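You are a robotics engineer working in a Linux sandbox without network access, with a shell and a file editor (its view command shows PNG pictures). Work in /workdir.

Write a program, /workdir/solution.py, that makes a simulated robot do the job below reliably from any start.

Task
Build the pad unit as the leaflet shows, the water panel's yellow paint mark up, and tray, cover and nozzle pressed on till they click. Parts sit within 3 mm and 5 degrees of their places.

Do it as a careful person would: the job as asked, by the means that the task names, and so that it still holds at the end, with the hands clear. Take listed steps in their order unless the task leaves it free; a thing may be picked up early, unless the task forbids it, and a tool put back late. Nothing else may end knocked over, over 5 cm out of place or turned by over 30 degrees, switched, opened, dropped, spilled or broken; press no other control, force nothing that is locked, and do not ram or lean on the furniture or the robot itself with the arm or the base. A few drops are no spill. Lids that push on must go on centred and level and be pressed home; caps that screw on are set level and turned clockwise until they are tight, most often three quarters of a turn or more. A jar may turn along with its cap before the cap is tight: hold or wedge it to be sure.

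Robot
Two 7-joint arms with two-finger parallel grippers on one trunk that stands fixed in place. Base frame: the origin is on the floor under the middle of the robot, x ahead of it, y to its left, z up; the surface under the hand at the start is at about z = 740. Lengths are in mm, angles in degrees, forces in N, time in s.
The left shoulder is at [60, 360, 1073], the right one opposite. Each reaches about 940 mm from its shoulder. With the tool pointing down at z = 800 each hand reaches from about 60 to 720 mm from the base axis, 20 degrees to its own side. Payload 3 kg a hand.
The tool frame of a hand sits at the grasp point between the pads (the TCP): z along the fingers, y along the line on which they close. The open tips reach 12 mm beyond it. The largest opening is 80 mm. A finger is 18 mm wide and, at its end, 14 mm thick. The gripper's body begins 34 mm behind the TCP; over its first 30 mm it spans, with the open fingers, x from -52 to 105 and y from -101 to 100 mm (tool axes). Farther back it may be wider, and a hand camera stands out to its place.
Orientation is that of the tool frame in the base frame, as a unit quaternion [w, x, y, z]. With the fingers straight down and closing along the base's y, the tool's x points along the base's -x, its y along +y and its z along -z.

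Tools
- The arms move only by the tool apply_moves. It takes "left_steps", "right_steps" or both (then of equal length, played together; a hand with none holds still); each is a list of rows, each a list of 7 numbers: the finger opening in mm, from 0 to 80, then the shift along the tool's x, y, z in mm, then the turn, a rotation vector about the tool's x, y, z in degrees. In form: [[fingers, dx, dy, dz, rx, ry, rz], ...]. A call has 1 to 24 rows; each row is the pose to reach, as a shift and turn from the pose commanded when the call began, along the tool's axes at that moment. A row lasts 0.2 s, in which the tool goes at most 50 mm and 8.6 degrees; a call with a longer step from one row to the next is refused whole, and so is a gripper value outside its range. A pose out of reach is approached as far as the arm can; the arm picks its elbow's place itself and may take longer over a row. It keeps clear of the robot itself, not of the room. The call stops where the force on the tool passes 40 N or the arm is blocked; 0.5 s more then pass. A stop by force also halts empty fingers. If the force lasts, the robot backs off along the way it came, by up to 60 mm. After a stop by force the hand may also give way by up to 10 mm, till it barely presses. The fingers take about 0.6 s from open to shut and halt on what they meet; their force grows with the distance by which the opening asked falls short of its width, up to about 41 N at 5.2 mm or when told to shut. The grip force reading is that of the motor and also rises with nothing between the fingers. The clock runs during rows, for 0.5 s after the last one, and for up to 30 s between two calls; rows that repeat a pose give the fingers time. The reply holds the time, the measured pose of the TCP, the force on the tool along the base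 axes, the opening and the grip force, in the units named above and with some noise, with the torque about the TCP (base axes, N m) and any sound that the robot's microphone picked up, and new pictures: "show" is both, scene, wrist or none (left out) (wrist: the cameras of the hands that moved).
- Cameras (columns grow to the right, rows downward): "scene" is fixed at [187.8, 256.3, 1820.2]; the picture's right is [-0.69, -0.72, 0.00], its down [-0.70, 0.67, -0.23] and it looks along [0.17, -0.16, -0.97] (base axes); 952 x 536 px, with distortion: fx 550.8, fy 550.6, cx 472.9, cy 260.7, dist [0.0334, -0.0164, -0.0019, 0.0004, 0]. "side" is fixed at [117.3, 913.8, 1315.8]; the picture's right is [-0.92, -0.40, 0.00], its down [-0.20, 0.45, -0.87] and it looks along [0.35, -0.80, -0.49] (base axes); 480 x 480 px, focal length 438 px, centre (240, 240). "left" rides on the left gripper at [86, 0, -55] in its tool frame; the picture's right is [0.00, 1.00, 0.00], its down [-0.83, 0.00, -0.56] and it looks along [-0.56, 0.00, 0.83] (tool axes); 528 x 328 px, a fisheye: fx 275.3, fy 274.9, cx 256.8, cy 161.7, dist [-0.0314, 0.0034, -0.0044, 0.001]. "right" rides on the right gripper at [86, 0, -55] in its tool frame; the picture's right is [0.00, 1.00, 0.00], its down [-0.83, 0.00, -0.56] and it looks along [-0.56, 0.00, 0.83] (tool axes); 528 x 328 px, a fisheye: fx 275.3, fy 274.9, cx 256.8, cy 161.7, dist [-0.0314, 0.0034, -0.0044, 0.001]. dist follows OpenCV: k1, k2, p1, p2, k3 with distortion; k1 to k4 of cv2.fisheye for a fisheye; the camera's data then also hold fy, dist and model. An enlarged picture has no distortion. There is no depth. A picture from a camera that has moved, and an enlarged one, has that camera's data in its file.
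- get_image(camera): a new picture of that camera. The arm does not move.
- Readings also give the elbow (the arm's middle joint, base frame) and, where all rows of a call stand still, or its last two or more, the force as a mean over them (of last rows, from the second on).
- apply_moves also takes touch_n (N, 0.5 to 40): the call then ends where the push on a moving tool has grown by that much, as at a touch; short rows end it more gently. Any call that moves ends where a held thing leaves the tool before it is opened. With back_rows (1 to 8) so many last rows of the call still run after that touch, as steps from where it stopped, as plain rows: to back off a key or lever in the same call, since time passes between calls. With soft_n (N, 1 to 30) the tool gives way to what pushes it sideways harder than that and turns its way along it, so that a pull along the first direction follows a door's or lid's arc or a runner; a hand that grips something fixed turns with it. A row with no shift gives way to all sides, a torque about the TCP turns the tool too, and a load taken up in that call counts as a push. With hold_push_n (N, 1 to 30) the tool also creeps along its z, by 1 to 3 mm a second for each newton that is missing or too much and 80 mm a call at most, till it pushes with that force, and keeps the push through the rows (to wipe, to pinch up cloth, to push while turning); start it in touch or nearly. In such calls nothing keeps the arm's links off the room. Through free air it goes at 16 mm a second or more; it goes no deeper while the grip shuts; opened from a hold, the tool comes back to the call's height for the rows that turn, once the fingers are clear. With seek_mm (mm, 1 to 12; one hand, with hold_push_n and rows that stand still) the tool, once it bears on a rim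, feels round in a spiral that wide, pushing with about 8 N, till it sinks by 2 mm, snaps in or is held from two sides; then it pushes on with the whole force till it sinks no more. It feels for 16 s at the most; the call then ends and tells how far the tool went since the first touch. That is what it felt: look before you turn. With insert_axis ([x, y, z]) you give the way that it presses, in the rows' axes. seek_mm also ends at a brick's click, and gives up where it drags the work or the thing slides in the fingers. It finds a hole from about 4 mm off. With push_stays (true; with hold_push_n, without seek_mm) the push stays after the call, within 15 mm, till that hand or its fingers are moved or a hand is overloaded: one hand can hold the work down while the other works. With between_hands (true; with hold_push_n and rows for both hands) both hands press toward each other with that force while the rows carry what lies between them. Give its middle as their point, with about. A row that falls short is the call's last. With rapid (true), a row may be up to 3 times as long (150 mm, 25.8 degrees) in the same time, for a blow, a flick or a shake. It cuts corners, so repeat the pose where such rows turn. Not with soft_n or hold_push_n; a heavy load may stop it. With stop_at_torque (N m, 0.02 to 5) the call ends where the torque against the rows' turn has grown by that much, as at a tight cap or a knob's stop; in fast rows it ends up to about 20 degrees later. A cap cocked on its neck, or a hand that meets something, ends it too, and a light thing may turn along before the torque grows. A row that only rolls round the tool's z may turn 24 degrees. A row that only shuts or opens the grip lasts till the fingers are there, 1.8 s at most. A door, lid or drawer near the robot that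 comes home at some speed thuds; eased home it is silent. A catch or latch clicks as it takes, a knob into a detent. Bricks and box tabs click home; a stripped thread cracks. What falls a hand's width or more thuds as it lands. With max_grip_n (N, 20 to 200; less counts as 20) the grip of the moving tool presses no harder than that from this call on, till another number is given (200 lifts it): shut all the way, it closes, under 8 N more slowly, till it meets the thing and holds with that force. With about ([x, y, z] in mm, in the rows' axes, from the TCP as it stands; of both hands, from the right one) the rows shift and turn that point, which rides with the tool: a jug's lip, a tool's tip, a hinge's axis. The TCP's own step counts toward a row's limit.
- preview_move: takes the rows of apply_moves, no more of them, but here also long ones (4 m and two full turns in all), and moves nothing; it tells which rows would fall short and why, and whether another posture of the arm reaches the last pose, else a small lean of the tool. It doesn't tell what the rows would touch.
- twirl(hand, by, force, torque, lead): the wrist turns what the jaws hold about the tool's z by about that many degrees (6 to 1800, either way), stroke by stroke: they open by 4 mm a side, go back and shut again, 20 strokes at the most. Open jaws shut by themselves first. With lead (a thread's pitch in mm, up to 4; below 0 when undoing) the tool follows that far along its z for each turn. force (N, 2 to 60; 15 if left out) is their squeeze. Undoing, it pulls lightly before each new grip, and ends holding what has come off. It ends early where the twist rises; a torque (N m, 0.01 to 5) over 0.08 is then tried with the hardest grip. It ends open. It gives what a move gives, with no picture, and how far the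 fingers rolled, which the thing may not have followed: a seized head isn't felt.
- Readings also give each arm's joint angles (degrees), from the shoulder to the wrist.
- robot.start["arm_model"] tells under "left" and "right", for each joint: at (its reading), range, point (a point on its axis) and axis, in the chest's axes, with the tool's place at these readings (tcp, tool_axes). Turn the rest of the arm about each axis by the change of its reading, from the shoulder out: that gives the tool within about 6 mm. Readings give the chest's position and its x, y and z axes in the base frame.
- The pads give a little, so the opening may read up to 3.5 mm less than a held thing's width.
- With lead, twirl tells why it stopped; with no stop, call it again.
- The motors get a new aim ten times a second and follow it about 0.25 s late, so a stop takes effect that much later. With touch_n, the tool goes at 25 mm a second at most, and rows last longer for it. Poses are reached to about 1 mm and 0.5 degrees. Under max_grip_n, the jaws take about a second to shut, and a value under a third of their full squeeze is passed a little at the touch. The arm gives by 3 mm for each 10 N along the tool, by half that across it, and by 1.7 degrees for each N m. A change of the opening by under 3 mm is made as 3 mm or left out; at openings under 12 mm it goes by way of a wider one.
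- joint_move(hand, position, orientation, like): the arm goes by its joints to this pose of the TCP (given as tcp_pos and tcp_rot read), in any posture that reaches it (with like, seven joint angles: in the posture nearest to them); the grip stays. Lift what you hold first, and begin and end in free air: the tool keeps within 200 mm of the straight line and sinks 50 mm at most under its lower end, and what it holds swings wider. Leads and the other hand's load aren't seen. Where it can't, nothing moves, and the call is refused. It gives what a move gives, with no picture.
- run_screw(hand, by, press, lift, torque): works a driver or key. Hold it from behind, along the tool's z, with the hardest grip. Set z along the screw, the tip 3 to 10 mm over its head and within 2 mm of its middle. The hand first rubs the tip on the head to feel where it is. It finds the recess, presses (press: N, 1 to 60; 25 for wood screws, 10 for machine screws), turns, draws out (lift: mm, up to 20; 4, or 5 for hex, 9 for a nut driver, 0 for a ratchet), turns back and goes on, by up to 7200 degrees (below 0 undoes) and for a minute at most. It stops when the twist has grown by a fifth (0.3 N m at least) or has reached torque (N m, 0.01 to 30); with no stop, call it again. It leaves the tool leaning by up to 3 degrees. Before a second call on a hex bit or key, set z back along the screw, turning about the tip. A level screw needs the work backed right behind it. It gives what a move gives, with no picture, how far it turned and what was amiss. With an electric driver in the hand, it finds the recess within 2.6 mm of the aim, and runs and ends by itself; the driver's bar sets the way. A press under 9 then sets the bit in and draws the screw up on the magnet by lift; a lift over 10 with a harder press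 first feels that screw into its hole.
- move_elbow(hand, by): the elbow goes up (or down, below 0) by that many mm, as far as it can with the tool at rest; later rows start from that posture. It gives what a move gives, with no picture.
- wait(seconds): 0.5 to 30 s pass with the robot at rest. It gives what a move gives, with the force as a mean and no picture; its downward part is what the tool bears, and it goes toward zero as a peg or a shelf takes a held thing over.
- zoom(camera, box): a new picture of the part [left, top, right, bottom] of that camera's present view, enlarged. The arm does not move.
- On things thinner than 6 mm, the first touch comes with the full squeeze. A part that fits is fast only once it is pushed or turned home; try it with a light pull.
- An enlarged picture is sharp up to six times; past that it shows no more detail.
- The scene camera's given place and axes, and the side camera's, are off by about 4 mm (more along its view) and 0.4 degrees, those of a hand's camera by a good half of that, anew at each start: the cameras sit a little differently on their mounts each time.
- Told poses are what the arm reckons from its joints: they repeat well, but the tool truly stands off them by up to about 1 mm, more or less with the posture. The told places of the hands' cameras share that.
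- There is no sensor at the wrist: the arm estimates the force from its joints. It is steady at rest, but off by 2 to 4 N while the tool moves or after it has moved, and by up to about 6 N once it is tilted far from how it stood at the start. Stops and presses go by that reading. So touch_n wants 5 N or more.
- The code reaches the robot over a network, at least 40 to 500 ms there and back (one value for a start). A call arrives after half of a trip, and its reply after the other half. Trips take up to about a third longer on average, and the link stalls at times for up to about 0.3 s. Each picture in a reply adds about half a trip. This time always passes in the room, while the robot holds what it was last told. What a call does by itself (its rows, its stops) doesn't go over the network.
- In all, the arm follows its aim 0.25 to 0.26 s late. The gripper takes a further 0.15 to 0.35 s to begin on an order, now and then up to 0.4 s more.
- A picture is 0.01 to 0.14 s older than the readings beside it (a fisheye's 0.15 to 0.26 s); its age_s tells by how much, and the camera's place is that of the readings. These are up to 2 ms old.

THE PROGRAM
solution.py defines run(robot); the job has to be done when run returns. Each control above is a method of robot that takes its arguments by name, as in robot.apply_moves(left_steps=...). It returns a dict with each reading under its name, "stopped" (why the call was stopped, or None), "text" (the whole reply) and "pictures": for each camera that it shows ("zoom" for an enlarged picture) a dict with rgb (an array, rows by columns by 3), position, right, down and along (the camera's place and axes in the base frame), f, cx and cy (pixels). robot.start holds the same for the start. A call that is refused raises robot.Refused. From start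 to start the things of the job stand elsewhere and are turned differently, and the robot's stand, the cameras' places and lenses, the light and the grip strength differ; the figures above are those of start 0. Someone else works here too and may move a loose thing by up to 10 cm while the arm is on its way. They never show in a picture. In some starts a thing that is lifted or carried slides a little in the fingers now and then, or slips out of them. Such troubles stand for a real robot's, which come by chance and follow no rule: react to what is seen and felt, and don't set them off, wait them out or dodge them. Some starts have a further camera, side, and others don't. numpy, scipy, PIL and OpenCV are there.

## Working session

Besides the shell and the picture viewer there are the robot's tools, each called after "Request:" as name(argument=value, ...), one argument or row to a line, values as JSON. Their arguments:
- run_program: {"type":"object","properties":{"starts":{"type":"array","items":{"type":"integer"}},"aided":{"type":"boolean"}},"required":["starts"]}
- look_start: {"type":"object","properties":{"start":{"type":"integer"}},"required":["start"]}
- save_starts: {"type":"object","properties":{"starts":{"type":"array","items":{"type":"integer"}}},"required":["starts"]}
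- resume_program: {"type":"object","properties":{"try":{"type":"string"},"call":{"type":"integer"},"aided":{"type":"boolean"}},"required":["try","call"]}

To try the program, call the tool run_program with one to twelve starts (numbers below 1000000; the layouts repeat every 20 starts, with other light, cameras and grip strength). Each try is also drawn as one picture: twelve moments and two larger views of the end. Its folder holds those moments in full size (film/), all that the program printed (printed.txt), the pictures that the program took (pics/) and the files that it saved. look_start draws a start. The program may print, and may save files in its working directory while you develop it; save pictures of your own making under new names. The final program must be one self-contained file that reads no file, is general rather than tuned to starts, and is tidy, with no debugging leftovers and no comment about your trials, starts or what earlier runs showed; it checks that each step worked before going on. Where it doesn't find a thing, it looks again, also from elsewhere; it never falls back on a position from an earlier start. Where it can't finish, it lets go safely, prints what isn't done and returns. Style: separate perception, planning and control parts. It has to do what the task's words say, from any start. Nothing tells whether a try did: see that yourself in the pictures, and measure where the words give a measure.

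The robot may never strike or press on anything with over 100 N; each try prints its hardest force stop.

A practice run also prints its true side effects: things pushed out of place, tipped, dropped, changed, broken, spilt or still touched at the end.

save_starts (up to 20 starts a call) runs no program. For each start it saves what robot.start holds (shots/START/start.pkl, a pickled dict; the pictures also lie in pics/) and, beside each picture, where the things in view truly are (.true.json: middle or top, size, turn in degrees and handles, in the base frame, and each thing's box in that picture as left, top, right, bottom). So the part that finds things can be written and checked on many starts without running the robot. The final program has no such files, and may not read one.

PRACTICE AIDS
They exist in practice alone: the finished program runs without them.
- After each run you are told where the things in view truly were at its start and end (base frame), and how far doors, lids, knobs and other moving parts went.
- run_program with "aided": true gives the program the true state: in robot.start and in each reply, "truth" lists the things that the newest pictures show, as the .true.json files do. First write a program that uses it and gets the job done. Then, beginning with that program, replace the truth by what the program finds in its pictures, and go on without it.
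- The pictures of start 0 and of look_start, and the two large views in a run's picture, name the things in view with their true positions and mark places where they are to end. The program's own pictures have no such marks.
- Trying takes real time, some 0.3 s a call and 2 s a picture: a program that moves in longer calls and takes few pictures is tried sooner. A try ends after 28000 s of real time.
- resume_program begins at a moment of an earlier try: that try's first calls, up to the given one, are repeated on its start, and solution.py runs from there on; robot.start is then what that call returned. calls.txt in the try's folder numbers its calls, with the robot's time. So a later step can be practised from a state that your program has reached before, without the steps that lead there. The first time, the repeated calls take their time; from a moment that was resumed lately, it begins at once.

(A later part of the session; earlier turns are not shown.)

```bash
cd /workdir && cat > src/00_head.py <<'E'
"""Builds the pad unit in the leaflet's order: strainer, frame, water panel, tray, cover, nozzle.

The file holds, in this order: geometry, the models of the kit and the robot, perception,
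planning, control, and the steps of the job.
"""

import heapq
import itertools
from dataclasses import dataclass, field

import cv2
import numpy as np
from scipy import ndimage
from scipy.spatial.transform import Rotation


class Trouble(Exception):
    """Something did not go as it should; the step is begun afresh."""


E
cat > src/10_geometry.py <<'E'
# ==================================================================================================
# Geometry. Poses are 4 x 4 matrices, lengths are in mm and angles in degrees.
# ==================================================================================================

X, Y, Z = np.eye(3)


def unit(v):
    v = np.asarray(v, float)
    return v / np.maximum(np.linalg.norm(v, axis=-1, keepdims=True), 1e-9)


def pose(position=(0, 0, 0), rotation=np.eye(3)):
    T = np.eye(4)
    T[:3, :3], T[:3, 3] = rotation, position
    return T


def shift(x=0.0, y=0.0, z=0.0):
    return pose((x, y, z))


def turn(axis, angle):
    return pose(rotation=Rotation.from_rotvec(unit(axis) * np.radians(angle)).as_matrix())


def axes(z, y):
    """The turn that has this z axis, and its y axis as near to y as can be."""
    z = unit(z)
    y = unit(y - z * np.dot(y, z))
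    return pose(rotation=np.column_stack([np.cross(y, z), y, z]))


def inv(T):
    return pose(-T[:3, :3].T @ T[:3, 3], T[:3, :3].T)


def apply(T, points):
    return np.asarray(points, float) @ T[:3, :3].T + T[:3, 3]


def twist(T):
    """The shift and the rotation vector of a pose, as six numbers."""
    return np.r_[T[:3, 3], Rotation.from_matrix(T[:3, :3]).as_rotvec(degrees=True)]


def from_twist(v):
    return pose(v[:3], Rotation.from_rotvec(v[3:], degrees=True).as_matrix())


def apart(A, B):
    """The distance and the angle between two poses."""
    v = twist(inv(A) @ B)
    return np.linalg.norm(v[:3]), np.linalg.norm(v[3:])


def between(A, B, fraction):
    return A @ from_twist(twist(inv(A) @ B) * fraction)


def angle_between(a, b):
    return np.degrees(np.arccos(np.clip(unit(a) @ unit(b), -1, 1)))


def direction(heading, elevation=0.0):
    h, e = np.radians([heading, elevation])
    return np.array([np.cos(h) * np.cos(e), np.sin(h) * np.cos(e), np.sin(e)])


def span(limits):
    """A pair of limits; a single number stands for minus and plus that."""
    return np.array(sorted(limits) if np.ndim(limits) else (-limits, limits), float)


class Solids:
    """A set of boxes, each given by the pose of its middle and half its three lengths."""

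    def __init__(self, poses=(), half=()):
        self.poses = np.reshape(poses, (-1, 4, 4))
        self.half = np.reshape(half, (-1, 3))

    def __add__(self, other):
        return Solids(np.r_[self.poses, other.poses], np.r_[self.half, other.half])

    def at(self, T):
        return Solids(T @ self.poses, self.half)

    def mirrored(self, *normals):
        """These boxes together with their mirror images."""
        solids = self
        for normal in normals:
            flip = pose(rotation=np.eye(3) - 2 * np.outer(normal, normal))
            solids = solids + Solids(flip @ solids.poses @ flip, solids.half)
        return solids

    def _local(self, points):
        return (points - self.poses[:, None, :3, 3]) @ self.poses[:, :3, :3]

    def distances(self, points):
        """How far each point (columns) lies outside each box (rows)."""
        out = np.abs(self._local(points)) - self.half[:, None]
        return np.linalg.norm(np.maximum(out, 0), axis=2) + np.minimum(out.max(2), 0)

    def clearance(self, moving, poses, enough):
        """The gap to the moving boxes at each of their poses, by separating axes, up to `enough`."""
        placed = (np.asarray(poses)[:, None] @ moving.poses).reshape(-1, 4, 4)
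        half = np.tile(moving.half, (len(poses), 1))
        a, b = np.nonzero(self.distances(placed[:, :3, 3]) - np.linalg.norm(half, axis=1) < enough)
        own, other = self.poses[a, :3, :3].swapaxes(1, 2), placed[b, :3, :3].swapaxes(1, 2)
        offset = placed[b, :3, 3] - self.poses[a, :3, 3]
        crossed = np.cross(own[:, :, None], other[:, None]).reshape(-1, 9, 3) + 1e-7 * own[:, :1]
        ways = unit(np.concatenate([own, other, crossed, offset[:, None]], 1))
        gaps = (np.abs(ways @ offset[..., None])
                - np.abs(ways @ own.swapaxes(1, 2)) @ self.half[a, :, None]
                - np.abs(ways @ other.swapaxes(1, 2)) @ half[b, :, None]).max((1, 2))
        least = np.full(len(poses), float(enough))
        np.minimum.at(least, b // len(moving.half), gaps)
        return least

    def hide(self, eye, points, skin=0.7):
        """Which of these points lie behind or inside a box, seen from the eye."""
        start = self._local(eye[None])
        way = self._local(points) - start
        way[np.abs(way) < 1e-9] = 1e-9
        half = np.maximum(self.half - skin, 0.1)[:, None]
        a, b = (-half - start) / way, (half - start) / way
        enter, leave = np.minimum(a, b).max(2), np.maximum(a, b).min(2)
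        return ((enter < leave) & (enter > 0) & (enter < 1)).any(0)


def box(x, y, z):
    limits = np.array([span(x), span(y), span(z)])
    return Solids(pose(limits.mean(1)), (limits[:, 1] - limits[:, 0]) / 2)


def cylinder(radius, z):
    """An upright cylinder, as four boxes that make up an octagon."""
    bar = box(0.96 * radius, 0.4 * radius, z)
    return sum((bar.at(turn(Z, angle)) for angle in (45, 90, 135)), bar)


E
cat > src/25_robot.py <<'E'
# ==================================================================================================
# The model of the robot
# ==================================================================================================

DOWN = axes(-Z, Y)
CAMERA_MOUNT = shift(86, 0, -55) @ axes((-0.5628, 0, 0.8266), np.array([-0.8266, 0, -0.5628]))
FINGER_TIP = 12.0
GRIPPER_BODY = (box(22, 102, (-108, -34)) + box(33, 60, (-108, -70)) + box(40, 95, (-150, -108))
                + box((-53, -30), 17, (-80, -43))
                + box((75, 110), 13, (-81, -46)) + box((30, 80), 6, (-112, -66)))
ROBOT_STAND = (box((-250, 200), 520, (0, 745)) + box((-90, 60), 60, (0, 2000))
               + box((-90, 150), (260, 460), (740, 1130)).mirrored(Y))


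def gripper_solids(opening):
    finger = box(9, (0, 14), (-8, FINGER_TIP)) + box(10, (3, 20), (-21, -8)) + box(11, (6, 26), (-34, -21))
    return GRIPPER_BODY + finger.at(shift(y=opening / 2)).mirrored(Y)


class Arm:
    """The kinematics of one arm. Each method works on many postures at once."""

    EASY = np.array([0, 0, 0, 115, 0, 70, 0.0])
    RADII = np.array([70, 70, 70, 85, 60, 60, 50, 40, 42, 54, 54, 48, 48, 48.0])

    def __init__(self, start, name):
        model = start["arm_model"][name]
        chest = pose(start["chest position"], np.array(start["chest axes"]).T)
        self.at = np.array(model["at"])
        self.low, self.high = np.array(model["range"]).T
        self.points = apply(chest, model["point"])
        self.axes = unit(model["axis"]) @ chest[:3, :3].T
        self.tool = chest @ pose(model["tcp"]) @ axes(model["tool_axes"][2], np.array(model["tool_axes"][1]))
        self.cross = np.cross(np.eye(3)[None], self.axes[:, None])
        self.middle = np.r_[self.EASY[:6], (self.low[6] + self.high[6]) / 2]

    def forward(self, q):
        """The tool's pose, and a point on each joint's axis with that axis."""
        angle = np.radians(q - self.at)[..., None, None]
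        turns = np.eye(3) + np.sin(angle) * self.cross + (1 - np.cos(angle)) * (self.cross @ self.cross)
        links = np.tile(np.eye(4), (len(q), 7, 1, 1))
        links[..., :3, :3] = turns
        links[..., :3, 3] = self.points - (turns @ self.points[..., None])[..., 0]
        for joint in range(1, 7):
            links[:, joint] = links[:, joint - 1] @ links[:, joint]
        points = (links[..., :3, :3] @ self.points[..., None])[..., 0] + links[..., :3, 3]
        return links[:, 6] @ self.tool, points, (links[..., :3, :3] @ self.axes[..., None])[..., 0]

    def margin(self, q):
        """How far the joints are from their limits; a stretched elbow counts as one."""
        return np.minimum(np.minimum(q - self.low, self.high - q).min(1), q[:, 3] - 35)

    def solve(self, targets, seeds, rounds=40, wrap=False):
        """Postures near the seeds that reach the targets, and their margin (below 0 if none does)."""
        q = np.array(np.broadcast_to(seeds, (len(targets), 7)), float)
        for left in range(rounds, -1, -1):
            tool, points, ways = self.forward(q)
            spin = Rotation.from_matrix(targets[:, :3, :3] @ tool[:, :3, :3].swapaxes(1, 2)).as_rotvec()
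            error = np.c_[(targets - tool)[:, :3, 3] / 300, spin]
            if not left:
                break
            J = np.concatenate([np.cross(ways, tool[:, None, :3, 3] - points) / 300, ways], 2).swapaxes(1, 2)
            inverse = np.linalg.solve(J @ J.swapaxes(1, 2) + 1e-3 * np.eye(6), J).swapaxes(1, 2)
            ease = self._easing(q) * (left > 6)
            step = np.degrees(ease + (inverse @ (error[..., None] - J @ ease[..., None]))[..., 0])
            q += step * np.minimum(1, 20 / np.abs(step).max(1, keepdims=True).clip(1e-9))
            if wrap:
                q[:, 6] = (q[:, 6] - self.middle[6] + 180) % 360 - 180 + self.middle[6]
            q[:, :6] = q[:, :6].clip(self.low[:6], self.high[:6])
        return q, np.where(np.linalg.norm(error, axis=1) < 0.003, self.margin(q), -90.0)

    def _easing(self, q):
        """The pull of the joints away from their limits, and of the elbow to the top."""
        share = ((2 * q - self.low - self.high) / (self.high - self.low)).clip(-1, 1)
        return -0.15 * share ** 7 - np.radians(q - self.middle) * [0.02, 0.02, 0.15, 0, 0.02, 0, 0]

    def balls(self, q):
        """The middles of the balls, of sizes RADII, that cover the arm's links."""
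        tool, points, ways = self.forward(q)
        shoulder, elbow, wrist = points[:, 1], points[:, 3], points[:, 4]
        along = ways[:, 4] * np.sign((ways[:, 4] * (wrist - elbow)).sum(1, keepdims=True))
        upper = [shoulder + (points[:, 2] - shoulder) * share for share in (0, 0.35, 0.7)]
        lower = [wrist - along * back - ways[:, 5] * aside
                 for back, aside in ((330, 0), (260, 0), (200, 40), (140, 70), (70, 80), (0, 70), (0, 0))]
        head = [tool[:, :3, 3] - tool[:, :3, 2] * back for back in (155, 200, 245)]
        return np.stack(upper + [elbow] + lower + head, 1)


E
cat > dev/t_links.py <<'E'
import pickle,sys
for f in ('00_head','10_geometry','25_robot'): exec(open(f'src/{f}.py').read())
ims=[]
for s,cam in ((5,'scene'),(3,'scene'),(13,'side'),(0,'side')):
    d=pickle.load(open(f'shots/{s}/start.pkl','rb')); c=d['pictures'][cam]; im=np.ascontiguousarray(c['rgb'][:,:,::-1])
    def pr(q):
        v=q-c['position']; z=v@c['along']; return (int(c['f']*v@c['right']/z+c['cx']),int(c['f']*v@c['down']/z+c['cy'])),z
    for h in('left','right'):
        a=Arm(d,h); B=a.balls(a.at[None])[0]
        for q,r in zip(B,a.RADII):
            u,z=pr(q); cv2.circle(im,u,int(c['f']*r/z),(0,0,255),1)
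        print(apart(a.forward(a.at[None])[0][0],pose(d[h+'_tcp_pos'],Rotation.from_quat(d[h+'_tcp_rot'],scalar_first=True).as_matrix())))
    for T,hf in zip(ROBOT_STAND.poses,ROBOT_STAND.half):
        C=apply(T,np.array(list(itertools.product((-1,1),repeat=3)))*hf); C[:,2]=C[:,2].clip(740,1300)
        for i in range(8):
            for b in (1,2,4):
                if not i&b and pr(C[i])[1]>50 and pr(C[i|b])[1]>50: cv2.line(im,pr(C[i])[0],pr(C[i|b])[0],(0,255,0),1)
    ims.append(cv2.resize(im,None,fx=480/im.shape[0],fy=480/im.shape[0]))
cv2.imwrite('v/m.png',np.vstack([np.hstack([ims[0],ims[2]]),np.hstack([ims[1],ims[3]])]))
print(CAMERA_MOUNT)
import time
T=np.array([shift(500+i,-50,900)@DOWN for i in range(200)]); t=time.time(); q,m=a.solve(T,a.middle,wrap=True); print(time.time()-t,q[0],m[:3])
t=time.time(); q,m=a.solve(T[:1],a.middle,wrap=True); print(time.time()-t)
E
python dev/t_links.py
```

```text
(np.float64(0.1000000000000071), np.float64(0.07729810181573152))
(np.float64(0.14142135623744737), np.float64(0.014034776074913805))
(np.float64(0.14142135623726543), np.float64(0.04654828918299745))
(np.float64(0.10000000000000306), np.float64(0.024308539214465113))
(np.float64(0.14142135623733706), np.float64(0.017189115363165138))
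(np.float64(0.4123105625618086), np.float64(0.04929650244456998))
(np.float64(0.290885034228885), np.float64(0.06532720727395128))
(np.float64(0.1719783286703543), np.float64(0.05870622076966279))
[[  0.          -0.82659529  -0.56279679  86.        ]
 [  1.           0.           0.           0.        ]
 [  0.          -0.56279679   0.82659529 -55.        ]
 [  0.           0.           0.           1.        ]]
0.05705618858337402 [ 30.1468112   13.04678451   4.96519504 129.65973531  -1.84601712
  37.34864222  36.46457468] [44.34026469 44.50901355 44.67808265]
0.0071964263916015625
```

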